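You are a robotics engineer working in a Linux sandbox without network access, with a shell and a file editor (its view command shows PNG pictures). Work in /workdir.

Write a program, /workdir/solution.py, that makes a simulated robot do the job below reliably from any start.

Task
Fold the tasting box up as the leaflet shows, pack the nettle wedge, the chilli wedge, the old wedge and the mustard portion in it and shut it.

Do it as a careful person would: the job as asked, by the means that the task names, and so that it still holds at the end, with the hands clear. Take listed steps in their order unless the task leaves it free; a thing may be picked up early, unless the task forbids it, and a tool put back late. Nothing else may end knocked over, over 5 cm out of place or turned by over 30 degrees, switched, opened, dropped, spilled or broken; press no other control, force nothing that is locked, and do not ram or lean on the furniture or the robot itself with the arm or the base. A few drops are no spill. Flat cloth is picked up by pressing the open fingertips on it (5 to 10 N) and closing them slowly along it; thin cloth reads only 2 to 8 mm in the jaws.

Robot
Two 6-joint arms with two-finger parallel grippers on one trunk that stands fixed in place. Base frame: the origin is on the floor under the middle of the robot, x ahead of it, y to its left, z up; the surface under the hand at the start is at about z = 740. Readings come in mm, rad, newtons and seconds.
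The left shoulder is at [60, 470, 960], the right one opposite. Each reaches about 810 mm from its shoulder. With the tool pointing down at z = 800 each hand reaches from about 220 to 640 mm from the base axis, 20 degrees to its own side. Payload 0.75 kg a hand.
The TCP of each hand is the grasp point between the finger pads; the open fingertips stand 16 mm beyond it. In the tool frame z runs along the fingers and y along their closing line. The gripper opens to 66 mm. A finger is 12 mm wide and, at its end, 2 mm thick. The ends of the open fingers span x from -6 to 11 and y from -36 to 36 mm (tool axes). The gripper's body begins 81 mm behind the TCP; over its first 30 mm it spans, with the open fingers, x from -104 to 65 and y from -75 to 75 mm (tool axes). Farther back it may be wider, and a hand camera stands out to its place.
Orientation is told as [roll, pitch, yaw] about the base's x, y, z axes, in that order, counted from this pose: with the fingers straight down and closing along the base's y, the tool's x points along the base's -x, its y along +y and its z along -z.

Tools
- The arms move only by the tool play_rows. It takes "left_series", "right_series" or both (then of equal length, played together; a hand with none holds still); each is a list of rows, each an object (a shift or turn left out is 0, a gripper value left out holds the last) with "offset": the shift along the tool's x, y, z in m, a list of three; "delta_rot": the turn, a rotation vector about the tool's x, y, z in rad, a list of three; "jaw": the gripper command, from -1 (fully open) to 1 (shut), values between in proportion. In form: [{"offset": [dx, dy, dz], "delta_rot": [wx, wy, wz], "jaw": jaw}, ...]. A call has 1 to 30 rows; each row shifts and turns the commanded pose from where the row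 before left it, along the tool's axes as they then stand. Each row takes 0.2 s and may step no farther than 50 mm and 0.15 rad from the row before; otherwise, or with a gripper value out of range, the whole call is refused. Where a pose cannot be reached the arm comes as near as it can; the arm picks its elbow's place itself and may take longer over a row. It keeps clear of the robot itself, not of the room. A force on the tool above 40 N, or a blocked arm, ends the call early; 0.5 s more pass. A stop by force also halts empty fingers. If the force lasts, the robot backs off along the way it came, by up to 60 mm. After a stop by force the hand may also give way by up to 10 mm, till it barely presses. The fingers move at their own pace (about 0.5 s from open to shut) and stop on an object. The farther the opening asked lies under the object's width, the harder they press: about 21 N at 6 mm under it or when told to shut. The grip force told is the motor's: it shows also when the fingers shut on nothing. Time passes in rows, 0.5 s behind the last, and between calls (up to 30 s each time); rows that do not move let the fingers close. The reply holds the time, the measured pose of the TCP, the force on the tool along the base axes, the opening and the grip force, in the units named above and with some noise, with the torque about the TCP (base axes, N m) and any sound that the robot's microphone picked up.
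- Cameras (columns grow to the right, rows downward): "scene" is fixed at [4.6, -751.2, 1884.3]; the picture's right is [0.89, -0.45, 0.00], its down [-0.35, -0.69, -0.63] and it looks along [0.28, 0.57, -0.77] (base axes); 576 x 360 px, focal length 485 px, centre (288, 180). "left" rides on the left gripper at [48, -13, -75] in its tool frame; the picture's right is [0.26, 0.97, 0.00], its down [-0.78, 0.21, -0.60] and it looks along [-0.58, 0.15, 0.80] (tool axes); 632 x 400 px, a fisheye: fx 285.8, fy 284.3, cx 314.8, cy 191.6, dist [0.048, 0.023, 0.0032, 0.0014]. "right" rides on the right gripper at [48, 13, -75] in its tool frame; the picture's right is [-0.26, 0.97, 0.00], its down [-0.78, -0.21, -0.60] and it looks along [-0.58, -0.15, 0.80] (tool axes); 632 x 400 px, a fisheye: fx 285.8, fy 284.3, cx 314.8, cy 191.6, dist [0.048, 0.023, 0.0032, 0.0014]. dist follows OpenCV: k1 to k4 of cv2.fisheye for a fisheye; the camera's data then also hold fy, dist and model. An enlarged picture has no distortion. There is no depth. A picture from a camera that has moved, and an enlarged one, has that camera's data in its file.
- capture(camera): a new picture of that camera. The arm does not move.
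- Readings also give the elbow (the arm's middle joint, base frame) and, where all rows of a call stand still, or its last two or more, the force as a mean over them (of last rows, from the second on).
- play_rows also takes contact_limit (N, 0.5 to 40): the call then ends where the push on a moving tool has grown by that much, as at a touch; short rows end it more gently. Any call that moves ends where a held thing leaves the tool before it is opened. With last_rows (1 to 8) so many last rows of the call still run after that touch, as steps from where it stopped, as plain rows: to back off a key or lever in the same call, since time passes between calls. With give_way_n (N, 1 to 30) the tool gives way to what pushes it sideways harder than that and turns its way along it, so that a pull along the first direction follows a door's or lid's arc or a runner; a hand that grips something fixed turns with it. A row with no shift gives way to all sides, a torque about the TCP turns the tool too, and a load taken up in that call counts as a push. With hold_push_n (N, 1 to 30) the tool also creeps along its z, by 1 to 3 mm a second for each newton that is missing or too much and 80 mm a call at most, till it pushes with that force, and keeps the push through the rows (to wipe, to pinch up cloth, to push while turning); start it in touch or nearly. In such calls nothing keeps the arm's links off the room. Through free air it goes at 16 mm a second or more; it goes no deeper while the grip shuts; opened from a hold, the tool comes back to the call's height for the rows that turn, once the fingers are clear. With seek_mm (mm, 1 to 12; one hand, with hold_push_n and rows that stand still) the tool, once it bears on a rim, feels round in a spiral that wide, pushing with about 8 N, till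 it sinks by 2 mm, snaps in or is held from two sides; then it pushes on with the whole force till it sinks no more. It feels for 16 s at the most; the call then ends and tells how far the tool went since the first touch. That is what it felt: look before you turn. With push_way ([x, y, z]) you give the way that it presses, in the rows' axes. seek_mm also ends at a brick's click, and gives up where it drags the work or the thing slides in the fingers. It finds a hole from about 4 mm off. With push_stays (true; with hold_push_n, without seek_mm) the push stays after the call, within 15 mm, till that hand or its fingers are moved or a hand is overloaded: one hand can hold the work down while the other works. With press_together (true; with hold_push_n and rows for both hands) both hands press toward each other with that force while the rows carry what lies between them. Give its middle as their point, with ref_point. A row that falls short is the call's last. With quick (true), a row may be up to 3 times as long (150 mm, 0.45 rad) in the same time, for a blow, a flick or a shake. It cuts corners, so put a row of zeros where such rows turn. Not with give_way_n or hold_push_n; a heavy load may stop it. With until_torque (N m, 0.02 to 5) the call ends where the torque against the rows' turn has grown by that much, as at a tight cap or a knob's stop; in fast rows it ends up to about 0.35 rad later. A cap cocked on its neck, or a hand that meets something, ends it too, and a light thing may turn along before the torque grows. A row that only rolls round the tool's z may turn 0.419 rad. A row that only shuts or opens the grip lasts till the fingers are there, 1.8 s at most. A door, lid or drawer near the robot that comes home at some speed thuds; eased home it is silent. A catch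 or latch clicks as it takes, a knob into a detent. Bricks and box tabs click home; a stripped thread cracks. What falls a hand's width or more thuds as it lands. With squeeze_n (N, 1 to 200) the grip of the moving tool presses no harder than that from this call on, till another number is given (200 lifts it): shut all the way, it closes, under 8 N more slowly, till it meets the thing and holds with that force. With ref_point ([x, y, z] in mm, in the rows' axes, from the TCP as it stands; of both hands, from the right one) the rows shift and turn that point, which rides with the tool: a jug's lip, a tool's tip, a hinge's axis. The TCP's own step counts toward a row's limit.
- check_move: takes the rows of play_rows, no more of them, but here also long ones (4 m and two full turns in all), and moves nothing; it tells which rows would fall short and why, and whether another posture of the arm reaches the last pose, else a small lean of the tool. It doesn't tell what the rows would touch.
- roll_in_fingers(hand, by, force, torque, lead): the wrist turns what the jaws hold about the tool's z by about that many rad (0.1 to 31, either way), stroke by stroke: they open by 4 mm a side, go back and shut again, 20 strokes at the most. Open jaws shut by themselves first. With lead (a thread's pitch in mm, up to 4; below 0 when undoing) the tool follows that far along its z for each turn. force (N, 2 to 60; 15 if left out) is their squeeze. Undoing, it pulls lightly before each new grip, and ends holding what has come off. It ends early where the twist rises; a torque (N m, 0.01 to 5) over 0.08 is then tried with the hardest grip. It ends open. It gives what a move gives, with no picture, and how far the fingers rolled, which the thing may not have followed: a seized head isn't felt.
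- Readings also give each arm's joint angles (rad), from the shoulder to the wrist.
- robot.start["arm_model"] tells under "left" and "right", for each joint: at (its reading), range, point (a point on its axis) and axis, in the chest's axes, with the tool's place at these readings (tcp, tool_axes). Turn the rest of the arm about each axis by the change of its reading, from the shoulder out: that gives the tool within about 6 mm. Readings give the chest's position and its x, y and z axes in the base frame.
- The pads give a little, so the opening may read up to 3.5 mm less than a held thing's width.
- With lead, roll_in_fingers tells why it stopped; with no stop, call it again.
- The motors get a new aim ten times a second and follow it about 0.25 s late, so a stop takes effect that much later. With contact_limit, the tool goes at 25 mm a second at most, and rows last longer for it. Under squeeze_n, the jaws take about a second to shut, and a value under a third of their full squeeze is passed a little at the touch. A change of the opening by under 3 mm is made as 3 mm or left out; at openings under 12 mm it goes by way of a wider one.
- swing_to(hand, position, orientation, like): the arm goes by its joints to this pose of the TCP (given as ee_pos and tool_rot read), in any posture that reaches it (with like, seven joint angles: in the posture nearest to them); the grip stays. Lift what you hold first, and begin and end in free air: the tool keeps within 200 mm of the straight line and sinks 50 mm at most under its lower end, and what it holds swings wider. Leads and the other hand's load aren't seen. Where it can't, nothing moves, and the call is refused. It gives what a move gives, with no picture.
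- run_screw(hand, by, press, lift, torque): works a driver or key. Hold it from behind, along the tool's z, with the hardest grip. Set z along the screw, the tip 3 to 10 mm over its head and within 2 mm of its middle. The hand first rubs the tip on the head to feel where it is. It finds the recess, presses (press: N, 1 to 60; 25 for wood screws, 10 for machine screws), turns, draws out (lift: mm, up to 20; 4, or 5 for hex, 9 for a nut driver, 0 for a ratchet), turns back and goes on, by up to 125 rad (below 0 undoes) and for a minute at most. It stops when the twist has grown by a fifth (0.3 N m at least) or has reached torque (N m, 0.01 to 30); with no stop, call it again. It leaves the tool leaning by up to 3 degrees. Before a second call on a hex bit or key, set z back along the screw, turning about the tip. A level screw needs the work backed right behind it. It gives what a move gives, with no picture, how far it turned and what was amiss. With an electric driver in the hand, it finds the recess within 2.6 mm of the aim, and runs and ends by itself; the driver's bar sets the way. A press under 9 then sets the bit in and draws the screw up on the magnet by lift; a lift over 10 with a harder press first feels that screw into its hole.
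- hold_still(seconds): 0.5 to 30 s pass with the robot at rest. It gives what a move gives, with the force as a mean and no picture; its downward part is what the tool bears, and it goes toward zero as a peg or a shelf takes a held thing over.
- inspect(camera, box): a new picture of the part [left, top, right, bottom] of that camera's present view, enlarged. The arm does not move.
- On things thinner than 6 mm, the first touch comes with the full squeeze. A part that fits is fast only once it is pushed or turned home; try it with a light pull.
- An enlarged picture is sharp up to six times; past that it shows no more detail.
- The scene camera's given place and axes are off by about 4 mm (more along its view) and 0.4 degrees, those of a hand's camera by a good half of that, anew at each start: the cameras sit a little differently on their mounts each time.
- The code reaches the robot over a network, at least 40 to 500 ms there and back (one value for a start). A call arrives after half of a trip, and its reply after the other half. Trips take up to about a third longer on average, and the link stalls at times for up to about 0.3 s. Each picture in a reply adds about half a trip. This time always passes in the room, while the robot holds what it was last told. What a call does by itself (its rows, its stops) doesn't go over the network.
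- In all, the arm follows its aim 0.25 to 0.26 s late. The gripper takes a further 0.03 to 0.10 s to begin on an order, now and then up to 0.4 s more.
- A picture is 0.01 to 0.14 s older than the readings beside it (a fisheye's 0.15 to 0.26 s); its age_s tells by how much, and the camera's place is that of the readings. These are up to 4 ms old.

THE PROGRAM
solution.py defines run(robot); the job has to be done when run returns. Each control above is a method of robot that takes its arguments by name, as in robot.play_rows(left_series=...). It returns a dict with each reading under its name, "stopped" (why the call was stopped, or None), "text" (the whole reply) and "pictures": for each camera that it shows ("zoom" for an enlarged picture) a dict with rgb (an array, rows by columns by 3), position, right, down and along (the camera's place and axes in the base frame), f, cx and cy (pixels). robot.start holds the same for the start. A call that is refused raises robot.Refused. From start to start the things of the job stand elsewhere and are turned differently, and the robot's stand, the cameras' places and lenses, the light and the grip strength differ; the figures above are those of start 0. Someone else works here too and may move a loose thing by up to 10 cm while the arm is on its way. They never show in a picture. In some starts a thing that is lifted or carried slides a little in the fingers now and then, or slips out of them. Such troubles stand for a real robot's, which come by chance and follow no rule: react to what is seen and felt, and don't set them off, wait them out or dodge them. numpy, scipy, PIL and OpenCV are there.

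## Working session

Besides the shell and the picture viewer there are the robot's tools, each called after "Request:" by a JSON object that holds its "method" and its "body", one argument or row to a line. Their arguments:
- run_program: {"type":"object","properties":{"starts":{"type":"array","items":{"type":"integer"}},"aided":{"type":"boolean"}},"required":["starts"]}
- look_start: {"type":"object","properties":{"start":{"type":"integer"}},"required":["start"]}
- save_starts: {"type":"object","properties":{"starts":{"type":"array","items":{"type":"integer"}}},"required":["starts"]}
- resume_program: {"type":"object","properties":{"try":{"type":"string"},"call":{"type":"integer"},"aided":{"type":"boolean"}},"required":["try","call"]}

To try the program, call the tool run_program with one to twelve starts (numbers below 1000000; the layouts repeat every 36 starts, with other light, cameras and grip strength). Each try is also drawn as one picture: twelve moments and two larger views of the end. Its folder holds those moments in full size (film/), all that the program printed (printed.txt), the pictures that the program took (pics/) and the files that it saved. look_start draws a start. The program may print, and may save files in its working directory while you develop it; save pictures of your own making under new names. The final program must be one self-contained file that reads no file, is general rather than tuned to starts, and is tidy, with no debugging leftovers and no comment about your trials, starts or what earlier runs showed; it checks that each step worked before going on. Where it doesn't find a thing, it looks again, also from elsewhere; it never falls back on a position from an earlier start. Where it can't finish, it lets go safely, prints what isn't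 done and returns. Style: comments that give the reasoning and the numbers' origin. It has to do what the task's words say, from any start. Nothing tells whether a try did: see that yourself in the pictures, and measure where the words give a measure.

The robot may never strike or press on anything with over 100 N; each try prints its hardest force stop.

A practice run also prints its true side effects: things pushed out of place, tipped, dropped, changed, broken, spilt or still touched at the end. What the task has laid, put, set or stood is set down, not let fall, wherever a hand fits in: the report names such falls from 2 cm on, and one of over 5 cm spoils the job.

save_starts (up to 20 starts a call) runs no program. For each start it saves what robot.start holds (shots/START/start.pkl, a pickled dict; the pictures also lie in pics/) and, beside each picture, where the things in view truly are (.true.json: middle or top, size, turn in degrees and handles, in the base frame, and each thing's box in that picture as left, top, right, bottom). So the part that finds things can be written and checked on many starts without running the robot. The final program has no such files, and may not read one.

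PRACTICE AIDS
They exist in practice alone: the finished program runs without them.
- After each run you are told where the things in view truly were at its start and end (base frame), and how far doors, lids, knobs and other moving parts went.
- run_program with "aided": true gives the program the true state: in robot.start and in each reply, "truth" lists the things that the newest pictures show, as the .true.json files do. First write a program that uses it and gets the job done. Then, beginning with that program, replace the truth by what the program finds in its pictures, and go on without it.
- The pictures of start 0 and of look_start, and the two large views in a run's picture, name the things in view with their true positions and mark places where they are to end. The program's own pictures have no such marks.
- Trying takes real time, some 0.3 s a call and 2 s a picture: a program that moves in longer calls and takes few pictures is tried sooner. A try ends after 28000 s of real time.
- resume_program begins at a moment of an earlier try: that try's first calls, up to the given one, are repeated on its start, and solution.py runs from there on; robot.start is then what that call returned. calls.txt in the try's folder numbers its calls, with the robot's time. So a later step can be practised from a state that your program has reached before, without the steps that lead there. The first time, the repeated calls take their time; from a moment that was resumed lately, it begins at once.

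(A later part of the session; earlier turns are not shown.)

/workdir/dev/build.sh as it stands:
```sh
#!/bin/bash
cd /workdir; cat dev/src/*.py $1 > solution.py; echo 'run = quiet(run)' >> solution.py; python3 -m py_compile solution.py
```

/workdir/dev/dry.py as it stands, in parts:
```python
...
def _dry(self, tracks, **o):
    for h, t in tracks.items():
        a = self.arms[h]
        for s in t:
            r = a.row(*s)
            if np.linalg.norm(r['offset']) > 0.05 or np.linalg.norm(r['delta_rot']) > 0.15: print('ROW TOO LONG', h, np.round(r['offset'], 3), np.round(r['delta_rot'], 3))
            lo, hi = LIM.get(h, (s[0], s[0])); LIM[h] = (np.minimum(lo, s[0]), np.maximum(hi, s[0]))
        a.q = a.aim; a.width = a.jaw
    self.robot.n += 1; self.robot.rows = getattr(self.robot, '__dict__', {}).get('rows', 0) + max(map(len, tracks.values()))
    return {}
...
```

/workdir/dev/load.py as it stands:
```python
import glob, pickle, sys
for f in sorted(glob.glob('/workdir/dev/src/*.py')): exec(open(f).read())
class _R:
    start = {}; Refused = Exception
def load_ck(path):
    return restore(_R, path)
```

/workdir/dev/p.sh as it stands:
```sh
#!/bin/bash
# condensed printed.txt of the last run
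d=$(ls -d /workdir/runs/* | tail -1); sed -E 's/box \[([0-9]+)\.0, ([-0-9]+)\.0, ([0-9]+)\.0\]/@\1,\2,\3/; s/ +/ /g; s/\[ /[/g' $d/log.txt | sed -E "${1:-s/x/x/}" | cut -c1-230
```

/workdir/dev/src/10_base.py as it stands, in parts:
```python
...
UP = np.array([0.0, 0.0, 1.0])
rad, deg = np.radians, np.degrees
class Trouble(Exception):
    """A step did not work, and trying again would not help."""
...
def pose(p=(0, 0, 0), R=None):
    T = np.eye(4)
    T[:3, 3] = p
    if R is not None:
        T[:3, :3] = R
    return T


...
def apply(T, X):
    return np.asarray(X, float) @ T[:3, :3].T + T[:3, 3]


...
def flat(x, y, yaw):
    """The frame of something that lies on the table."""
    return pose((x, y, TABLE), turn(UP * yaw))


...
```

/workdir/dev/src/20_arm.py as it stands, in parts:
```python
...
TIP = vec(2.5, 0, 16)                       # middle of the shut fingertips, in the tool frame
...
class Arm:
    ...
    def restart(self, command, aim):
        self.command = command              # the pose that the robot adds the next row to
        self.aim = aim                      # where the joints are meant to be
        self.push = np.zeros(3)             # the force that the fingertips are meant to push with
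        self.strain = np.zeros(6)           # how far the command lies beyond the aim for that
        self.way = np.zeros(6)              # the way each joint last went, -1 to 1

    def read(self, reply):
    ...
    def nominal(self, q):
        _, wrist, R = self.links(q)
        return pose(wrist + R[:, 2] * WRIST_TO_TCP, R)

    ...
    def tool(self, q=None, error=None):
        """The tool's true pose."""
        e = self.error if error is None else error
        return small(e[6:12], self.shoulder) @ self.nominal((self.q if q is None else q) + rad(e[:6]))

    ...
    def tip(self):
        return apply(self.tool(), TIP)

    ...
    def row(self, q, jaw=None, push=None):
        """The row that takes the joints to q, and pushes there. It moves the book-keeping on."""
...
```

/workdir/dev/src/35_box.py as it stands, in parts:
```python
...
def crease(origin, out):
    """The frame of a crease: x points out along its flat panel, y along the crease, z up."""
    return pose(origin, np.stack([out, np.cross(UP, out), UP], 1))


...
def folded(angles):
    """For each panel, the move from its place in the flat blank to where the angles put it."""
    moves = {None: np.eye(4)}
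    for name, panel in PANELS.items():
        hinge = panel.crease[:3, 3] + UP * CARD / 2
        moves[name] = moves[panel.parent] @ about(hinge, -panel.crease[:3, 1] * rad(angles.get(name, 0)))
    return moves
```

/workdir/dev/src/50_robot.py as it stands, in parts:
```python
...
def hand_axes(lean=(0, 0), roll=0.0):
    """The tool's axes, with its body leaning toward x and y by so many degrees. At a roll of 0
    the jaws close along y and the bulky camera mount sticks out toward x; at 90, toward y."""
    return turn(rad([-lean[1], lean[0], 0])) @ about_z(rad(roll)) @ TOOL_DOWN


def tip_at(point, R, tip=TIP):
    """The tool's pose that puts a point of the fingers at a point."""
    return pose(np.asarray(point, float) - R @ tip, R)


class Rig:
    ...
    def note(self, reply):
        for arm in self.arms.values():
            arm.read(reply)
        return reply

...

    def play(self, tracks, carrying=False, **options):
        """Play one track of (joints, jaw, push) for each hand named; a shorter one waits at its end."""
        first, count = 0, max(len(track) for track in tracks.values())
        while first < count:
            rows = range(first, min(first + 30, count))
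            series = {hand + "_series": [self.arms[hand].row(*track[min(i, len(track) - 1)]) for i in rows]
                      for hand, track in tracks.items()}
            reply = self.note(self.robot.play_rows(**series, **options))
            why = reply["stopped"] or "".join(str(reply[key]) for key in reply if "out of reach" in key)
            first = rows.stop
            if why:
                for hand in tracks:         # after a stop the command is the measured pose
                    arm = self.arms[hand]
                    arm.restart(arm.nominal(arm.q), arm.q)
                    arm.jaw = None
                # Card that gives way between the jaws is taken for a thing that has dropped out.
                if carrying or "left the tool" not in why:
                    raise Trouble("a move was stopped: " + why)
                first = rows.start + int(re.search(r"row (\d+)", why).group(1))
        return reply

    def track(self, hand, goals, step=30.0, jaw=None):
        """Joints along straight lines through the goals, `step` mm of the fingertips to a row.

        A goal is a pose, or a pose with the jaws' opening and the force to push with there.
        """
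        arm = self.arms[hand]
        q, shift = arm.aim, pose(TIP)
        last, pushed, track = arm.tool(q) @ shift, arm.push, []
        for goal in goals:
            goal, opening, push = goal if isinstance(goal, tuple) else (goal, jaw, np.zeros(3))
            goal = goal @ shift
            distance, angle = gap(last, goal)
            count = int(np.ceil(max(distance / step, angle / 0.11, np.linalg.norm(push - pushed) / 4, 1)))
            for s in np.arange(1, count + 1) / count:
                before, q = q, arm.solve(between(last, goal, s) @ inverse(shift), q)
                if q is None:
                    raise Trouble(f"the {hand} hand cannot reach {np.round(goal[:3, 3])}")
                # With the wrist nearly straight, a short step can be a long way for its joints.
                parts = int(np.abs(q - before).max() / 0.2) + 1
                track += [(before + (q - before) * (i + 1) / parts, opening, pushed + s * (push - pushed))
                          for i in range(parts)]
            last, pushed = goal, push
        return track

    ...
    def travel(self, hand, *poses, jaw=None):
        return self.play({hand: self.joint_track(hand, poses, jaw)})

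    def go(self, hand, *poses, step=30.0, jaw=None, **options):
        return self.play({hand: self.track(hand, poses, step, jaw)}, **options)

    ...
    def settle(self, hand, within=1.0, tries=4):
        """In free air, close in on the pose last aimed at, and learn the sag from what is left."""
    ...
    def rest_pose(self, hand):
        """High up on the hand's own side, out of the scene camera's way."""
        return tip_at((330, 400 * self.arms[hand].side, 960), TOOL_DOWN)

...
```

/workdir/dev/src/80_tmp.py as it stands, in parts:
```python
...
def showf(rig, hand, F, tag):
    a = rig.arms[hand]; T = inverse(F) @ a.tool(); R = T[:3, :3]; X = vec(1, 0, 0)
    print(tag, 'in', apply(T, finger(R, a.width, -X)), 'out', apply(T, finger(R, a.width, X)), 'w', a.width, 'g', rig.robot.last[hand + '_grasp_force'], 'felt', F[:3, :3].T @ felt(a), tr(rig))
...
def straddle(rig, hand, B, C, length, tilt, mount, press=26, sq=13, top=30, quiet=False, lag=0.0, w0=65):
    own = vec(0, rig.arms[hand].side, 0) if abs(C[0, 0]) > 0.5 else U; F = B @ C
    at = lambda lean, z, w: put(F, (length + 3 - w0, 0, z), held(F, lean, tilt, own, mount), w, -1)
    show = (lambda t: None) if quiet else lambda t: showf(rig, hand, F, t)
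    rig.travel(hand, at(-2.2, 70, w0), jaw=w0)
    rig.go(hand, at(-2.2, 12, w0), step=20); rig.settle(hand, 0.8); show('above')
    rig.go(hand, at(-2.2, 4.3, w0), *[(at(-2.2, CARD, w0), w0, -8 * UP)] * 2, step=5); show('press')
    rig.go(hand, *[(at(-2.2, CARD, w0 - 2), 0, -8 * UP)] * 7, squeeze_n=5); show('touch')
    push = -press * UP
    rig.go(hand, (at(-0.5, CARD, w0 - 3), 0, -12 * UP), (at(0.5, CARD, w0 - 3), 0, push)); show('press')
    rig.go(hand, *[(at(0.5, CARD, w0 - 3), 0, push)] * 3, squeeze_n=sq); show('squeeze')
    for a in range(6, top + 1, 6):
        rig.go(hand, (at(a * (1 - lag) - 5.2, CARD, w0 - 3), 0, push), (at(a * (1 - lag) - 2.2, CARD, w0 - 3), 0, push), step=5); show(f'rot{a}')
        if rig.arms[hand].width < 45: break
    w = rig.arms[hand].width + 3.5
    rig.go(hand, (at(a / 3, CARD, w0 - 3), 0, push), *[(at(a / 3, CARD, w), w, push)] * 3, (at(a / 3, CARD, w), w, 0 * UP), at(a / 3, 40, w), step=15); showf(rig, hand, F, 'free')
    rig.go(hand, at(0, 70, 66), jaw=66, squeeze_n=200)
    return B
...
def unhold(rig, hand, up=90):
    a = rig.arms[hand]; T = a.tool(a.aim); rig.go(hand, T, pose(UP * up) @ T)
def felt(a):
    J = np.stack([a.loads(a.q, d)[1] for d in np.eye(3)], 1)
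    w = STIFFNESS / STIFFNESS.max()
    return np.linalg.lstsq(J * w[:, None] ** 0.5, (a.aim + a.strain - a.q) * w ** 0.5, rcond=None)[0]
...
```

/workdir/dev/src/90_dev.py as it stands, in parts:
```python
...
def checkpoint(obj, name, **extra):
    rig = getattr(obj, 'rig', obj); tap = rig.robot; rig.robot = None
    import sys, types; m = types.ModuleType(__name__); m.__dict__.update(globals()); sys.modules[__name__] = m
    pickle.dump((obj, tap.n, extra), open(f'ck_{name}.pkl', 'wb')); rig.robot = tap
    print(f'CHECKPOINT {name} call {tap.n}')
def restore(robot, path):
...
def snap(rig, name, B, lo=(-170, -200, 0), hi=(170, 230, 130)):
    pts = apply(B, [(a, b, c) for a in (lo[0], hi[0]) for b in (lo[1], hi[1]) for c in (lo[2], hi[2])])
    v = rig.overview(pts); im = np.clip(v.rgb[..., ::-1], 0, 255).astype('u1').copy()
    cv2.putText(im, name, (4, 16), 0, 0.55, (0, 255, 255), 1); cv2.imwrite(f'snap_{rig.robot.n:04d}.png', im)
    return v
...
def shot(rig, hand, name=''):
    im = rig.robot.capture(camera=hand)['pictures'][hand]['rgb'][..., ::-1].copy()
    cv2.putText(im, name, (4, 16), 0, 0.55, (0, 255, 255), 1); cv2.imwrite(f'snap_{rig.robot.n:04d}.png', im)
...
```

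```bash
cd /workdir; python3 - <<'E'
import re
p='dev/src/50_robot.py'; s=open(p).read()
old=s[s.index("    def play(self"):s.index("    def track(self")]
new='''    def play(self, tracks, carrying=False, **options):
        """Play one track of (joints, jaw, push) for each hand named; a shorter one waits at its end."""
        first, count = 0, max(len(track) for track in tracks.values())
        while first < count:
            rows = range(first, min(first + 30, count))
            series = {hand + "_series": [self.arms[hand].row(*track[min(i, len(track) - 1)]) for i in rows]
                      for hand, track in tracks.items()}
            reply = self.note(self.robot.play_rows(**series, **options))
            why = reply["stopped"] or "".join(str(reply[key]) for key in reply if "out of reach" in key)
            first = rows.stop
            if why:
                for hand in tracks:         # after a stop the command is the measured pose
                    arm = self.arms[hand]
                    arm.restart(arm.nominal(arm.q), arm.q)
                    arm.jaw = None
                # Card that gives way between the jaws is taken for a thing that has dropped out.
                if carrying or "left the tool" not in why:
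                    raise Trouble("a move was stopped: " + why)
                first = rows.start + int(re.search(r"row (\\d+)", why).group(1)) - 1
        return reply

'''
open(p,'w').write(s.replace(old,new))
E
cat > dev/exp/e23.py <<'E'
def front2(rig, B, fine=True, roll=0, u=0):
    hand = 'left'; F = B @ crease((0, 0, 0), V)
    def at(v, z, lean, w, f=0):
        R = hand_axes((0, lean), roll); return (B @ tip_at((u, v, z), R, TIP - (0, np.sign(R[1, 1]) * w / 2, 0)), w, -f * UP)
    def run_(tag, goals, step=6, fine=True, **k):
        for g in ([[g] for g in goals] if fine else [goals]):
            rig.go(hand, *g, step=step, **k); showf(rig, hand, F, tag); print('      R', rig.arms['right'].force, rig.arms['right'].tip(), 'L', rig.arms['left'].force)
            if np.linalg.norm(felt(rig.arms[hand])) > 28: raise Trouble('jam')
    rig.go(hand, at(235, 50, 20, 66)); rig.travel(hand, at(230, 50, 40, 0)[0], jaw=0); rig.go(hand, at(222, 8, 40, 0), step=20)
    run_('scoop', [at(200, 5, 40, 0)])
    def on(fw, wt, iw, r, lean, w, f=0):
        M = folded({'front': fw, 'top': wt, 'inner': iw})['inner']; p = apply(M, (0, 156.4 + r, -1)); return at(p[1], p[2], lean, w, f)
    run_('lift', [on(fw, 8, 7, r, 38, w) for fw, r, w in ((10, 45, 0), (25, 43, 12), (40, 43, 30), (55, 43, 45), (72, 43, 60), (90, 43, 62))], fine=False)
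    run_('over', [on(91, wt, iw, 45, lean, w) for wt, iw, lean, w in ((20, 12, 38, 62), (40, 12, 36, 65), (60, 12, 30, 65), (80, 12, 18, 62), (96, 14, 10, 56))], 5, fine=False)
    checkpoint(rig, 'roll', B=B)
    run_('over', [on(91, 98, iw, 46, lean, w, f) for iw, lean, w, f in ((25, 4, 51, 3), (35, 0, 45, 5), (42, 0, 41, 6), (48, 0, 37, 7), (54, 0, 32, 8), (54, 0, 32, 12))], 5)
    shot(rig, hand)
    checkpoint(rig, 'down', B=B)
def run(robot):
    rig, ex = restore(robot, '/workdir/runs/048_start33/ck_edge.pkl'); B = flat(421.5, 52.5, rad(-1))
    front2(rig, B)
E
dev/build.sh dev/exp/e23.py
```

```text
(no output)
```

Request:
{"method": "resume_program", "body": {
  "try": "048_start33",
  "call": 318,
  "aided": true
}}

```text
start 33: the program ran to its end; ended at 693 s after 14 calls; force stops 0; side effects: wj box is still touched; wj box front is still touched; wj box inner is still touched; picture: runs/051_start33/film.png
truly, at the start (base frame, mm): tasting box middle [382.0, 36.0, 741.0], turned 179.0 degrees; nettle wedge middle [610.0, 443.0, 752.0], turned -72.0 degrees; tasting box inside top [381.0, 34.0, 743.0], turned 179.0 degrees; chilli wedge middle [277.0, 322.0, 752.0], turned -84.0 degrees; old wedge middle [648.0, -295.0, 752.0], turned 108.0 degrees; mustard portion middle [619.0, -426.0, 752.0], turned 146.0 degrees; tasting box wall top middle [385.0, 189.0, 741.0], turned to -0.0 degrees (shut 90.0, open 0.0); tasting box inner wall middle [386.0, 218.0, 741.0], turned to -0.0 degrees (shut 90.0, open 0.0); tasting box front wall middle [385.0, 159.0, 741.0], turned to -0.0 degrees (shut 90.0, open 0.0); tasting box right front ear middle [267.0, 161.0, 741.0], turned to -0.0 degrees (shut 90.0, open 0.0); tasting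 box left front ear middle [503.0, 156.0, 741.0], turned to -0.0 degrees (shut 90.0, open 0.0); tasting box right side middle [263.0, 39.0, 741.0], turned to 0.0 degrees (shut 90.0, open 0.0); tasting box left side middle [500.0, 33.0, 741.0], turned to 0.0 degrees (shut 90.0, open 0.0); tasting box right back ear middle [261.0, -84.0, 741.0], turned to 0.0 degrees (shut 90.0, open 0.0); tasting box back wall middle [378.0, -87.0, 741.0], turned to -0.0 degrees (shut 90.0, open 0.0); tasting box right lid wing middle [268.0, -206.0, 741.0], turned to 0.0 degrees (shut 90.0, open 0.0)
truly, at the end (base frame, mm): tasting box middle [420.0, 52.0, 742.0], turned 179.0 degrees; nettle wedge middle [610.0, 443.0, 752.0], turned -72.0 degrees; tasting box inside top [420.0, 50.0, 743.0], turned 179.0 degrees; chilli wedge middle [277.0, 322.0, 752.0], turned -84.0 degrees; old wedge middle [648.0, -295.0, 752.0], turned 108.0 degrees; mustard portion middle [619.0, -426.0, 752.0], turned 146.0 degrees; tasting box inner wall middle [420.0, 129.0, 770.0], turned to 55.6 degrees (shut 90.0, open 0.0); tasting box front wall middle [421.0, 148.0, 768.0], turned to 90.2 degrees (shut 90.0, open 0.0); tasting box wall top middle [421.0, 144.0, 794.0], turned to 97.0 degrees (shut 90.0, open 0.0); tasting box left back ear middle [481.0, -44.0, 768.0], turned to 87.6 degrees (shut 90.0, open 0.0); tasting box back wall middle [418.0, -72.0, 741.0], turned to 0.0 degrees (shut 90.0, open 0.0); tasting box right back ear middle [356.0, -45.0, 768.0], turned to 81.3 degrees (shut 90.0, open 0.0); tasting box right side middle [328.0, 53.0, 768.0], turned to 90.4 degrees (shut 90.0, open 0.0); tasting box left side middle [511.0, 51.0, 768.0], turned to 90.0 degrees (shut 90.0, open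 0.0); tasting box lid middle [417.0, -190.0, 741.0], turned to -0.0 degrees (shut 90.0, open 0.0); tasting box right lid wing middle [309.0, -192.0, 742.0], turned to 0.0 degrees (shut 90.0, open 0.0)
truly, parts that move: tasting box wall top turns from 90 (shut) to 0 (open) degrees: -0 at the start, -0 to 98.2 on the way, 97 at the end; tasting box inner wall turns from 90 (shut) to 0 (open) degrees: -0 at the start, -0 to 55.8 on the way, 55.6 at the end; tasting box front wall turns from 90 (shut) to 0 (open) degrees: -0 at the start, -0 to 90.5 on the way, 90.2 at the end; tasting box right front ear turns from 90 (shut) to 0 (open) degrees: -0 at the start, -0 to 94.2 on the way, 89.7 at the end; tasting box left front ear turns from 90 (shut) to 0 (open) degrees: -0 at the start, -0 to 90 on the way, 89.8 at the end; tasting box right side turns from 90 (shut) to 0 (open) degrees: 0 at the start, 0 to 90.4 on the way, 90.4 at the end; tasting box left side turns from 90 (shut) to 0 (open) degrees: 0 at the start, 0 to 90 on the way, 90 at the end; tasting box right back ear turns from 90 (shut) to 0 (open) degrees: 0 at the start, 0 to 81.3 on the way, 81.3 at the end
      R [-0.2 -0.6 -0.5] [419.   22.  745.3] L [-3.7  4.4  1.2]
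CHECKPOINT down call 332
```

```bash
cd /workdir; dev/p.sh 's/n?f?[nf][BF]E=[0-9?]+ //g'
```

```text
scoop in [202.9 0.4 3.6] out [202.9 0.4 3.6] w 0.0 g 25.3 felt [-2. -1. 0.2] @420,51,741 -1 t0 nS=88 fS=89 FW=11
 R [-0.1 -1.5 27.1] [419.2 21.6 745. ] L [-5. 2.8 3.3]
lift in [89. -1.5 103.8] out [138.6 -1.4 64.9] w 63.0 g 0.1 felt [-1.7 -0.2 -0.8] @420,51,741 -1 t0 nS=85 fS=87 FW=90 WT=8 IW=7
 R [-0.1 -1. 26.8] [419.3 21.5 745. ] L [-4.7 3.5 2.2]
over in [46.2 -3.4 44. ] out [101.2 -2.9 34. ] w 55.9 g 0.1 felt [-0.2 1.2 -2.7] @420,51,741 -1 t0 nS=90 fS=89 FW=90 WT=91 IW=12
 R [0.8 -1.3 27.3] [419.3 21.5 745. ] L [-2.6 4.5 3.5]
CHECKPOINT roll call 324
over in [50.6 -2.3 34.3] out [101.2 -1.9 30.3] w 50.8 g 0.0 felt [-1.3 0.2 -7. ] @420,51,741 -1 t0 nS=90 fS=90 FW=90 WT=98 IW=19
 R [-0.4 -1.3 26.4] [419.3 21.5 745. ] L [-3.9 5.1 5.8]
over in [55.1 -1.5 25.6] out [100.2 -1.2 25.2] w 45.1 g 0.3 felt [-0.6 0.5 -6.8] @420,51,741 -1 t0 nS=90 fS=90 FW=90 WT=98 IW=30
 R [-0.2 -1.3 26.4] [419.3 21.5 745. ] L [-2.7 4.3 4.4]
over in [61.2 -1.9 22.2] out [100.1 -1.7 22.2] w 38.9 g 2.6 felt [-1.8 -0.4 -9.4] @420,51,741 -1 t0 nS=90 fS=90 FW=90 WT=98 IW=40
 R [-0.3 -0.7 27.6] [419.3 21.5 745. ] L [0.4 0.2 7.6]
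over in [65.2 -1.2 14.8] out [102. -1. 14.9] w 36.8 g 0.1 felt [-1.2 0.1 -6.4] @420,51,741 -1 t0 nS=90 fS=90 FW=90 WT=97 IW=50
 R [-0.8 -1.4 27.2] [419.3 21.5 745. ] L [0.5 -0.1 4. ]
over in [68.1 -0.5 13.1] out [100.3 -0.4 13.2] w 32.2 g 1.5 felt [-1.2 -0.3 -8.4] @420,51,741 -1 t0 nS=90 fS=90 FW=90 WT=98 IW=53
 R [-0.7 -1. 26.6] [419.3 21.5 745. ] L [0.4 -0.4 5.9]
 call 330 play_rows [] stopped in row 1 (left hand): the held thing left the tool; the commanded pose is now the measured one
over in [68.4 0.8 10.3] out [100.8 0.9 10.6] w 32.4 g 1.5 felt [-0.9 -0.4 -10.1] @420,51,742 -1 t0 nS=90 fS=90 FW=90 WT=97 IW=56
 R [-0.2 -0.6 -0.5] [419. 22. 745.3] L [-3.7 4.4 1.2]
CHECKPOINT down call 332
```

```bash
cd /workdir; python3 - <<'E'
import re
p='dev/src/50_robot.py'; s=open(p).read()
old=s[s.index("            if why:\n"):s.index("                # Card that gives way")]
new='''            if why:
                # After a stop both commands are the measured poses: a hand that held something
                # down has to press again.
                tracks = {**{hand: [(arm.aim, None, arm.push)] for hand, arm in self.arms.items()}, **tracks}
                for arm in self.arms.values():
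                    arm.restart(arm.nominal(arm.q), arm.q)
                    arm.jaw = None
'''
open(p,'w').write(s.replace(old,new))
E
cat > dev/exp/e24.py <<'E'
def run(robot):
    rig, ex = restore(robot, '/workdir/runs/051_start33/ck_down.pkl'); B = ex['B']; hand = 'left'; F = B @ crease((0, 0, 0), V)
    r = rig.arms['right']; aim, push = r.aim, r.push; r.restart(r.nominal(r.q), r.q); rig.play({'right': [(aim, None, push)]})
    def at(v, z, lean, w, f=0, jaw=None):
        R = hand_axes((0, lean), 0); return (B @ tip_at((0, v, z), R, TIP - (0, np.sign(R[1, 1]) * w / 2, 0)), w if jaw is None else jaw, -f * UP)
    def run_(tag, goals, step=6, fine=True, **k):
        for g in ([[g] for g in goals] if fine else [goals]):
            rig.go(hand, *g, step=step, **k); showf(rig, hand, F, tag); print('      R', rig.arms['right'].force, 'L', rig.arms['left'].force)
    run_('p', [at(99.5 - w, 9, 0, w, f) for w, f in ((30, 2), (26, 0), (22, 0), (18, 0), (14, 0), (10, 0))])
    run_('shut', [at(89.5, 9, 0, 10, 0, 0)] * 3)
    shot(rig, hand)
    checkpoint(rig, 'pinch', B=B)
E
dev/build.sh dev/exp/e24.py
```

```text
(no output)
```

Request:
{"method": "resume_program", "body": {
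  "try": "051_start33",
  "call": 332,
  "aided": true
}}

```text
start 33: the program ran to its end; ended at 712 s after 13 calls; force stops 0; side effects: wj box is still touched; wj box front is still touched; wj box inner is still touched; picture: runs/052_start33/film.png
truly, at the start (base frame, mm): tasting box middle [382.0, 36.0, 741.0], turned 179.0 degrees; nettle wedge middle [610.0, 443.0, 752.0], turned -72.0 degrees; tasting box inside top [381.0, 34.0, 743.0], turned 179.0 degrees; chilli wedge middle [277.0, 322.0, 752.0], turned -84.0 degrees; old wedge middle [648.0, -295.0, 752.0], turned 108.0 degrees; mustard portion middle [619.0, -426.0, 752.0], turned 146.0 degrees; tasting box wall top middle [385.0, 189.0, 741.0], turned to -0.0 degrees (shut 90.0, open 0.0); tasting box inner wall middle [386.0, 218.0, 741.0], turned to -0.0 degrees (shut 90.0, open 0.0); tasting box front wall middle [385.0, 159.0, 741.0], turned to -0.0 degrees (shut 90.0, open 0.0); tasting box right front ear middle [267.0, 161.0, 741.0], turned to -0.0 degrees (shut 90.0, open 0.0); tasting box left front ear middle [503.0, 156.0, 741.0], turned to -0.0 degrees (shut 90.0, open 0.0); tasting box right side middle [263.0, 39.0, 741.0], turned to 0.0 degrees (shut 90.0, open 0.0); tasting box left side middle [500.0, 33.0, 741.0], turned to 0.0 degrees (shut 90.0, open 0.0); tasting box right back ear middle [261.0, -84.0, 741.0], turned to 0.0 degrees (shut 90.0, open 0.0); tasting box back wall middle [378.0, -87.0, 741.0], turned to -0.0 degrees (shut 90.0, open 0.0); tasting box right lid wing middle [268.0, -206.0, 741.0], turned to 0.0 degrees (shut 90.0, open 0.0)
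truly, at the end (base frame, mm): tasting box middle [422.0, 49.0, 741.0], turned 178.0 degrees; nettle wedge middle [610.0, 443.0, 752.0], turned -72.0 degrees; tasting box inside top [422.0, 47.0, 743.0], turned 178.0 degrees; chilli wedge middle [277.0, 322.0, 752.0], turned -84.0 degrees; old wedge middle [648.0, -295.0, 752.0], turned 108.0 degrees; mustard portion middle [619.0, -426.0, 752.0], turned 146.0 degrees; tasting box inner wall middle [425.0, 139.0, 771.0], turned to 109.0 degrees (shut 90.0, open 0.0); tasting box front wall middle [425.0, 145.0, 768.0], turned to 89.9 degrees (shut 90.0, open 0.0); tasting box wall top middle [425.0, 142.0, 796.0], turned to 71.1 degrees (shut 90.0, open 0.0); tasting box right front ear middle [363.0, 144.0, 768.0], turned to 89.6 degrees (shut 90.0, open 0.0); tasting box left back ear middle [481.0, -48.0, 768.0], turned to 87.5 degrees (shut 90.0, open 0.0); tasting box back wall middle [418.0, -74.0, 741.0], turned to 0.0 degrees (shut 90.0, open 0.0); tasting box right back ear middle [357.0, -47.0, 768.0], turned to 81.2 degrees (shut 90.0, open 0.0); tasting box right side middle [331.0, 52.0, 768.0], turned to 90.3 degrees (shut 90.0, open 0.0); tasting box left side middle [514.0, 46.0, 768.0], turned to 90.0 degrees (shut 90.0, open 0.0); tasting box lid middle [414.0, -192.0, 741.0], turned to -0.0 degrees (shut 90.0, open 0.0)
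truly, parts that move: tasting box wall top turns from 90 (shut) to 0 (open) degrees: -0 at the start, -0 to 98.2 on the way, 71.1 at the end; tasting box inner wall turns from 90 (shut) to 0 (open) degrees: -0 at the start, -0 to 109.3 on the way, 109 at the end; tasting box front wall turns from 90 (shut) to 0 (open) degrees: -0 at the start, -0 to 90.5 on the way, 89.9 at the end; tasting box right front ear turns from 90 (shut) to 0 (open) degrees: -0 at the start, -0 to 94.2 on the way, 89.6 at the end; tasting box left front ear turns from 90 (shut) to 0 (open) degrees: -0 at the start, -0 to 90 on the way, 89.8 at the end; tasting box right side turns from 90 (shut) to 0 (open) degrees: 0 at the start, 0 to 90.4 on the way, 90.3 at the end; tasting box left side turns from 90 (shut) to 0 (open) degrees: 0 at the start, 0 to 90 on the way, 90 at the end; tasting box right back ear turns from 90 (shut) to 0 (open) degrees: 0 at the start, 0 to 81.3 on the way, 81.2 at the end
      R [ 1.6 -0.4 18.5] L [0.  1.7 3. ]
CHECKPOINT pinch call 345
```

```bash
cd /workdir; dev/p.sh 's/n?f?[nf][BF]E=[0-9?]+ //g'
```

```text
p in [71.2 0. 10.3] out [100.9 0.1 10.6] w 29.7 g 3.8 felt [-2.5 -2.5 -5.6] @420,51,741 -1 t0 nS=90 fS=90 FW=90 WT=97 IW=58
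 R [1.6 2.8 18.9] L [1.7 -1.5 -5.4]
 call 335 play_rows [] stopped in row 1 (left hand): the held thing left the tool; the commanded pose is now the measured one
p in [74.7 -1.7 13.2] out [99.5 -1.7 13.2] w 24.8 g 3.4 felt [-1.4 -0.5 -4.4] @422,50,741 -1 t0 nS=90 fS=90 FW=89 WT=93 IW=67
 R [4.6 4.3 16.6] L [-1.3 2.2 2.5]
p in [75.7 -2.3 13.3] out [99.2 -2.2 13.3] w 23.5 g 7.5 felt [-0.1 0.6 -3.4] @422,50,741 -2 t0 nS=90 fS=90 FW=89 WT=93 IW=68
 R [2.4 1.9 16.8] L [3.5 -4.3 -4.5]
p in [78.1 -2.6 13.5] out [99. -2.6 13.5] w 20.9 g 17.4 felt [0.8 1.4 -2.8] @422,49,741 -2 t0 nS=90 fS=90 FW=89 WT=87 IW=76
 R [2.9 0.2 18.1] L [5.2 -4.9 -6.6]
p in [82.7 -2.4 14. ] out [98.8 -2.4 13.9] w 16.1 g 13.2 felt [0.4 1. -3.6] @422,49,741 -2 t0 nS=90 fS=90 FW=89 WT=76 IW=94
 R [1.5 0.6 18.2] L [4.6 -5.4 -7.6]
 call 340 play_rows [] stopped in row 1 (left hand): the held thing left the tool; the commanded pose is now the measured one
p in [89.1 -2.9 15.3] out [97.8 -3. 15.2] w 8.7 g 11.6 felt [-0.6 0.3 -5.5] @422,49,741 -2 t0 nS=90 fS=90 FW=90 WT=71 IW=109
 R [1.1 1.1 17.5] L [0.2 1.8 3. ]
shut in [89.2 -2.9 15.2] out [97.9 -2.9 15.2] w 8.7 g 11.9 felt [-0.7 0.3 -5.6] @422,49,741 -2 t0 nS=90 fS=90 FW=90 WT=71 IW=109
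 R [1.3 -0.2 18.6] L [0.3 1.6 2.4]
shut in [89.2 -2.9 15.2] out [97.9 -2.9 15.2] w 8.7 g 12.0 felt [-0.7 0.3 -5.6] @422,49,741 -2 t0 nS=90 fS=90 FW=90 WT=71 IW=109
 R [1.8 0.1 18.4] L [0. 2.2 2.2]
shut in [89.2 -2.9 15.2] out [97.9 -2.9 15.2] w 8.7 g 11.2 felt [-0.7 0.3 -5.6] @422,49,741 -2 t0 nS=90 fS=90 FW=90 WT=71 IW=109
 R [1.6 -0.4 18.5] L [0. 1.7 3. ]
CHECKPOINT pinch call 345
```

```bash
cd /workdir; tail -8 runs/052_start33/calls.txt | cut -c1-250
cat > dev/exp/e25.py <<'E'
def run(robot):
    rig, ex = restore(robot, '/workdir/runs/052_start33/ck_pinch.pkl'); B = flat(423.5, 50.5, rad(-2)); hand = 'left'; F = B @ crease((0, 0, 0), V)
    T = rig.arms[hand].tool()
    for f in (5, 10, 15, 20, 25, 30):
        rig.go(hand, (T, 0, -f * UP)); showf(rig, hand, F, f'f{f}'); print('      R', rig.arms['right'].force, 'L', rig.arms['left'].force)
    shot(rig, hand)
    T = rig.arms[hand].tool()
    rig.go(hand, (T, 0, 0 * UP), *[(T, 25, 0 * UP)] * 3); showf(rig, hand, F, 'open')
    rig.go(hand, pose(UP * 80) @ T); showf(rig, hand, F, 'free')
    shot(rig, hand)
    checkpoint(rig, 'front', B=B)
E
dev/build.sh dev/exp/e25.py
```

```text
338 700.2 s play_rows
339 701.6 s play_rows
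340 703.0 s play_rows
341 704.4 s play_rows
342 710.0 s play_rows
343 710.9 s play_rows
344 711.8 s play_rows
345 711.9 s capture
```

Request:
{"method": "resume_program", "body": {
  "try": "052_start33",
  "call": 345,
  "aided": true
}}

```text
start 33: the program ran to its end; ended at 724 s after 10 calls; force stops 0; side effects: wj box is still touched; picture: runs/053_start33/film.png
truly, at the start (base frame, mm): tasting box middle [382.0, 36.0, 741.0], turned 179.0 degrees; nettle wedge middle [610.0, 443.0, 752.0], turned -72.0 degrees; tasting box inside top [381.0, 34.0, 743.0], turned 179.0 degrees; chilli wedge middle [277.0, 322.0, 752.0], turned -84.0 degrees; old wedge middle [648.0, -295.0, 752.0], turned 108.0 degrees; mustard portion middle [619.0, -426.0, 752.0], turned 146.0 degrees; tasting box wall top middle [385.0, 189.0, 741.0], turned to -0.0 degrees (shut 90.0, open 0.0); tasting box inner wall middle [386.0, 218.0, 741.0], turned to -0.0 degrees (shut 90.0, open 0.0); tasting box front wall middle [385.0, 159.0, 741.0], turned to -0.0 degrees (shut 90.0, open 0.0); tasting box right front ear middle [267.0, 161.0, 741.0], turned to -0.0 degrees (shut 90.0, open 0.0); tasting box left front ear middle [503.0, 156.0, 741.0], turned to -0.0 degrees (shut 90.0, open 0.0); tasting box right side middle [263.0, 39.0, 741.0], turned to 0.0 degrees (shut 90.0, open 0.0); tasting box left side middle [500.0, 33.0, 741.0], turned to 0.0 degrees (shut 90.0, open 0.0); tasting box right back ear middle [261.0, -84.0, 741.0], turned to 0.0 degrees (shut 90.0, open 0.0); tasting box back wall middle [378.0, -87.0, 741.0], turned to -0.0 degrees (shut 90.0, open 0.0); tasting box right lid wing middle [268.0, -206.0, 741.0], turned to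 0.0 degrees (shut 90.0, open 0.0)
truly, at the end (base frame, mm): tasting box middle [422.0, 49.0, 741.0], turned 178.0 degrees; nettle wedge middle [610.0, 443.0, 752.0], turned -72.0 degrees; tasting box inside top [422.0, 47.0, 743.0], turned 178.0 degrees; chilli wedge middle [277.0, 322.0, 752.0], turned -84.0 degrees; old wedge middle [648.0, -295.0, 752.0], turned 108.0 degrees; mustard portion middle [619.0, -426.0, 752.0], turned 146.0 degrees; tasting box wall top middle [425.0, 142.0, 795.0], turned to 80.5 degrees (shut 90.0, open 0.0); tasting box left back ear middle [481.0, -48.0, 768.0], turned to 87.5 degrees (shut 90.0, open 0.0); tasting box back wall middle [418.0, -74.0, 742.0], turned to 0.0 degrees (shut 90.0, open 0.0); tasting box right back ear middle [357.0, -47.0, 768.0], turned to 81.2 degrees (shut 90.0, open 0.0); tasting box inner wall middle [425.0, 138.0, 770.0], turned to 98.6 degrees (shut 90.0, open 0.0); tasting box front wall middle [425.0, 146.0, 768.0], turned to 89.5 degrees (shut 90.0, open 0.0); tasting box right side middle [331.0, 52.0, 768.0], turned to 90.3 degrees (shut 90.0, open 0.0); tasting box left side middle [514.0, 46.0, 768.0], turned to 90.0 degrees (shut 90.0, open 0.0); tasting box right front ear middle [363.0, 144.0, 768.0], turned to 89.6 degrees (shut 90.0, open 0.0); tasting box lid middle [414.0, -192.0, 742.0], turned to -0.0 degrees (shut 90.0, open 0.0)
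truly, parts that move: tasting box wall top turns from 90 (shut) to 0 (open) degrees: -0 at the start, -0 to 97.1 on the way, 80.5 at the end; tasting box inner wall turns from 90 (shut) to 0 (open) degrees: -0 at the start, -0 to 109.3 on the way, 98.6 at the end; tasting box front wall turns from 90 (shut) to 0 (open) degrees: -0 at the start, -0 to 90.2 on the way, 89.5 at the end; tasting box right front ear turns from 90 (shut) to 0 (open) degrees: -0 at the start, -0 to 89.6 on the way, 89.6 at the end; tasting box left front ear turns from 90 (shut) to 0 (open) degrees: -0 at the start, -0 to -0 on the way, -0 at the end; tasting box right side turns from 90 (shut) to 0 (open) degrees: 0 at the start, 0 to 90.4 on the way, 90.3 at the end; tasting box left side turns from 90 (shut) to 0 (open) degrees: 0 at the start, 0 to 90 on the way, 90 at the end; tasting box right back ear turns from 90 (shut) to 0 (open) degrees: 0 at the start, 0 to 81.3 on the way, 81.2 at the end
free in [ 79.9  -2.4 101.5] out [105.2  -2.1 101.1] w 25.3 g 0.1 felt [ 0.5  0.9 -7.3] box [422.0, 49.0, 741.0] -2 t0 nS=90 fS=90 nBE=81 fBE=88 FW=90 WT=80 IW=99
CHECKPOINT front call 355
```

```bash
cd /workdir; dev/p.sh 's/n?f?[nf][BF]E=[0-9?]+ //g'
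```

```text
f5 in [91.2 0.4 15.3] out [99.9 0.5 15.3] w 8.7 g 11.6 felt [0.1 0.2 -4.9] @422,49,741 -2 t0 nS=90 fS=90 FW=90 WT=71 IW=109
 R [0.9 -0.2 19.6] L [-4.5 3.4 -2.3]
f10 in [91.2 0.3 15.2] out [99.9 0.4 15.3] w 8.7 g 11.6 felt [0.1 0.1 -9.9] @422,49,741 -2 t0 nS=90 fS=90 FW=90 WT=71 IW=109
 R [2.2 0.6 17.5] L [-0.4 -0.7 2.5]
f15 in [91.2 0.3 15.2] out [99.9 0.4 15.3] w 8.7 g 11.8 felt [0.1 0.2 -14.9] @422,49,741 -2 t0 nS=90 fS=90 FW=90 WT=72 IW=109
 R [1.6 0.4 18.3] L [-0.2 -0.6 6.4]
f20 in [91.2 0.3 14.7] out [99.9 0.4 14.8] w 8.7 g 12.8 felt [0.4 0.5 -19.2] @422,49,741 -2 t0 nS=90 fS=90 FW=90 WT=75 IW=105
 R [3. 0.7 18. ] L [2.5 -2.3 12.2]
 call 350 play_rows ['heard: click, click'] None
f25 in [91.1 0.2 13.7] out [100.1 0.3 13.7] w 9.0 g 12.0 felt [0.9 1.1 -22.7] @422,49,741 -2 t0 nS=90 fS=90 FW=90 WT=81 IW=100
 R [1.5 -0.4 18.2] L [2.1 -4. 16.3]
f30 in [91.4 0.3 11.6] out [99.7 0.5 11.6] w 8.3 g 32.0 felt [2. 2.3 -24.9] @422,49,741 -2 t0 nS=90 fS=90 FW=90 WT=81 IW=100
 R [1.3 0. 18.6] L [3.8 -3. 22.2]
open in [79.5 -3.5 21.4] out [104.8 -3.1 21.1] w 25.3 g 0.0 felt [-0.1 0.4 -8. ] @422,49,741 -2 t0 nS=90 fS=90 FW=90 WT=80 IW=99
free in [79.9 -2.4 101.5] out [105.2 -2.1 101.1] w 25.3 g 0.1 felt [0.5 0.9 -7.3] @422,49,741 -2 t0 nS=90 fS=90 FW=90 WT=80 IW=99
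CHECKPOINT front call 355
```

```bash
cd /workdir
cat > dev/exp/e26.py <<'E'
def run(robot):
    rig, ex = restore(robot, '/workdir/runs/053_start33/ck_front.pkl'); B = ex['B']; hand = 'left'; F = B @ crease((0, 0, 0), V)
    rig.devB = B; rig.devang = {'near side': 90, 'far side': 90, 'front': 90, 'top': 90, 'inner': 90, 'near back ear': 90, 'far back ear': 90}
    R = hand_axes((0, 10), 90)
    at = lambda z, f=0: (B @ tip_at((0, 92, z), R), 66, -f * UP)
    rig.travel(hand, at(100)[0], jaw=66); rig.go(hand, at(65), step=20); rig.settle(hand)
    for f in (5, 15, 25, 0):
        rig.go(hand, at(57, f), step=5); showf(rig, hand, F, f'top{f}')
    rig.go(hand, at(130)); showf(rig, hand, F, 'free')
    unhold(rig, 'right', 130)
    rig.travel('left', rig.rest_pose('left'))
    C = crease((0, -332.7, 0), -V)
    straddle(rig, 'right', B, C, 44.6, 0, 1, w0=56, top=30)
    straddle(rig, 'right', B, C, 44.6, 0, 1, w0=56, top=42, quiet=True)
    for s in (-1, 1):
        C = crease((87 * s, -255, 0), U * s)
        straddle(rig, 'right', B, C, 45.4, 0, -1, w0=57, top=30, quiet=s > 0)
        straddle(rig, 'right', B, C, 45.4, 0, -1, w0=57, top=42, quiet=True)
    snap(rig, 'wings', B, (-170, -400, 0), (170, 130, 100))
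    checkpoint(rig, 'wings', B=B)
E
sed -i 's/if rig.arms\[hand\].width < 45: break/if rig.arms[hand].width < length - 8: break/' dev/src/80_tmp.py
python3 dev/dry.py dev/exp/e26.py; dev/build.sh dev/exp/e26.py
```

```text
left [ -43.   28.   80.   -8.   51. -124.] [-40.  35.  89.   2.  64. -48.]
right [ 50.  44.  58.  11.  48. 131.] [ 50.  55.  63.  15.  63. 137.]Traceback (most recent call last):
  File "/workdir/dev/dry.py", line 28, in <module>
    try: run(_R)
         ~~~^^^^
  File "<string>", line 11, in run
  File "<string>", line 113, in travel
  File "<string>", line 100, in _checked
  File "<string>", line 77, in clearances
  File "<string>", line 60, in to_hand
  File "<string>", line 53, in hand_boxes
TypeError: unsupported operand type(s) for *: 'int' and 'NoneType'
```

```bash
cd /workdir; sed -i 's/a.q = a.aim; a.width = a.jaw$/a.q = a.aim; a.width = a.width if a.jaw is None else a.jaw/' dev/dry.py; python3 dev/dry.py dev/exp/e26.py; dev/build.sh dev/exp/e26.py
```

```text
left [ -43.  -12.   80.   -8.   51. -124.] [-16.  35. 120.   3.  72. -17.]
right [ 26.  17.  58.  -9.  35. -57.] [ 50.  55. 117.  15.  73. 137.]
```

Request:
{"method": "resume_program", "body": {
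  "try": "053_start33",
  "call": 355,
  "aided": true
}}

```text
start 33: the program ran to its end; ended at 890 s after 99 calls; force stops 0; side effects: none; picture: runs/054_start33/film.png
truly, at the start (base frame, mm): tasting box middle [382.0, 36.0, 741.0], turned 179.0 degrees; nettle wedge middle [610.0, 443.0, 752.0], turned -72.0 degrees; tasting box inside top [381.0, 34.0, 743.0], turned 179.0 degrees; chilli wedge middle [277.0, 322.0, 752.0], turned -84.0 degrees; old wedge middle [648.0, -295.0, 752.0], turned 108.0 degrees; mustard portion middle [619.0, -426.0, 752.0], turned 146.0 degrees; tasting box wall top middle [385.0, 189.0, 741.0], turned to -0.0 degrees (shut 90.0, open 0.0); tasting box inner wall middle [386.0, 218.0, 741.0], turned to -0.0 degrees (shut 90.0, open 0.0); tasting box front wall middle [385.0, 159.0, 741.0], turned to -0.0 degrees (shut 90.0, open 0.0); tasting box right front ear middle [267.0, 161.0, 741.0], turned to -0.0 degrees (shut 90.0, open 0.0); tasting box left front ear middle [503.0, 156.0, 741.0], turned to -0.0 degrees (shut 90.0, open 0.0); tasting box right side middle [263.0, 39.0, 741.0], turned to 0.0 degrees (shut 90.0, open 0.0); tasting box left side middle [500.0, 33.0, 741.0], turned to 0.0 degrees (shut 90.0, open 0.0); tasting box right back ear middle [261.0, -84.0, 741.0], turned to 0.0 degrees (shut 90.0, open 0.0); tasting box back wall middle [378.0, -87.0, 741.0], turned to -0.0 degrees (shut 90.0, open 0.0); tasting box right lid wing middle [268.0, -206.0, 741.0], turned to 0.0 degrees (shut 90.0, open 0.0)
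truly, at the end (base frame, mm): tasting box middle [418.0, 60.0, 742.0], turned 175.0 degrees; nettle wedge middle [610.0, 443.0, 752.0], turned -72.0 degrees; tasting box inside top [417.0, 58.0, 743.0], turned 175.0 degrees; chilli wedge middle [277.0, 322.0, 752.0], turned -84.0 degrees; old wedge middle [648.0, -295.0, 752.0], turned 108.0 degrees; mustard portion middle [619.0, -426.0, 752.0], turned 146.0 degrees; tasting box left lid wing middle [505.0, -193.0, 742.0], turned to 0.0 degrees (shut 90.0, open 0.0); tasting box lid middle [397.0, -181.0, 741.0], turned to 0.0 degrees (shut 90.0, open 0.0); tasting box lid flap middle [388.0, -292.0, 750.0], turned to 23.7 degrees (shut 90.0, open 0.0); tasting box left back ear middle [472.0, -40.0, 768.0], turned to 87.4 degrees (shut 90.0, open 0.0); tasting box back wall middle [407.0, -63.0, 741.0], turned to -0.0 degrees (shut 90.0, open 0.0); tasting box right lid wing middle [291.0, -175.0, 748.0], turned to 18.7 degrees (shut 90.0, open 0.0); tasting box right back ear middle [347.0, -33.0, 768.0], turned to 81.1 degrees (shut 90.0, open 0.0); tasting box left side middle [509.0, 52.0, 768.0], turned to 90.0 degrees (shut 90.0, open 0.0); leaflet middle [740.0, 30.0, 873.0], turned -82.0 degrees; tasting box wall top middle [425.0, 153.0, 795.0], turned to 81.6 degrees (shut 90.0, open 0.0)
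truly, parts that move: tasting box wall top turns from 90 (shut) to 0 (open) degrees: -0 at the start, -0 to 81.6 on the way, 81.6 at the end; tasting box inner wall turns from 90 (shut) to 0 (open) degrees: -0 at the start, -0 to 109 on the way, 97.5 at the end; tasting box front wall turns from 90 (shut) to 0 (open) degrees: -0 at the start, -0 to 90.5 on the way, 89.5 at the end; tasting box right front ear turns from 90 (shut) to 0 (open) degrees: -0 at the start, -0 to 90 on the way, 89.6 at the end; tasting box left front ear turns from 90 (shut) to 0 (open) degrees: -0 at the start, -0 to -0 on the way, -0 at the end; tasting box right side turns from 90 (shut) to 0 (open) degrees: 0 at the start, 0 to 90.3 on the way, 90.3 at the end; tasting box left side turns from 90 (shut) to 0 (open) degrees: 0 at the start, 0 to 90 on the way, 90 at the end; tasting box right back ear turns from 90 (shut) to 0 (open) degrees: 0 at the start, 0 to 81.2 on the way, 81.1 at the end
CHECKPOINT wings call 454
```

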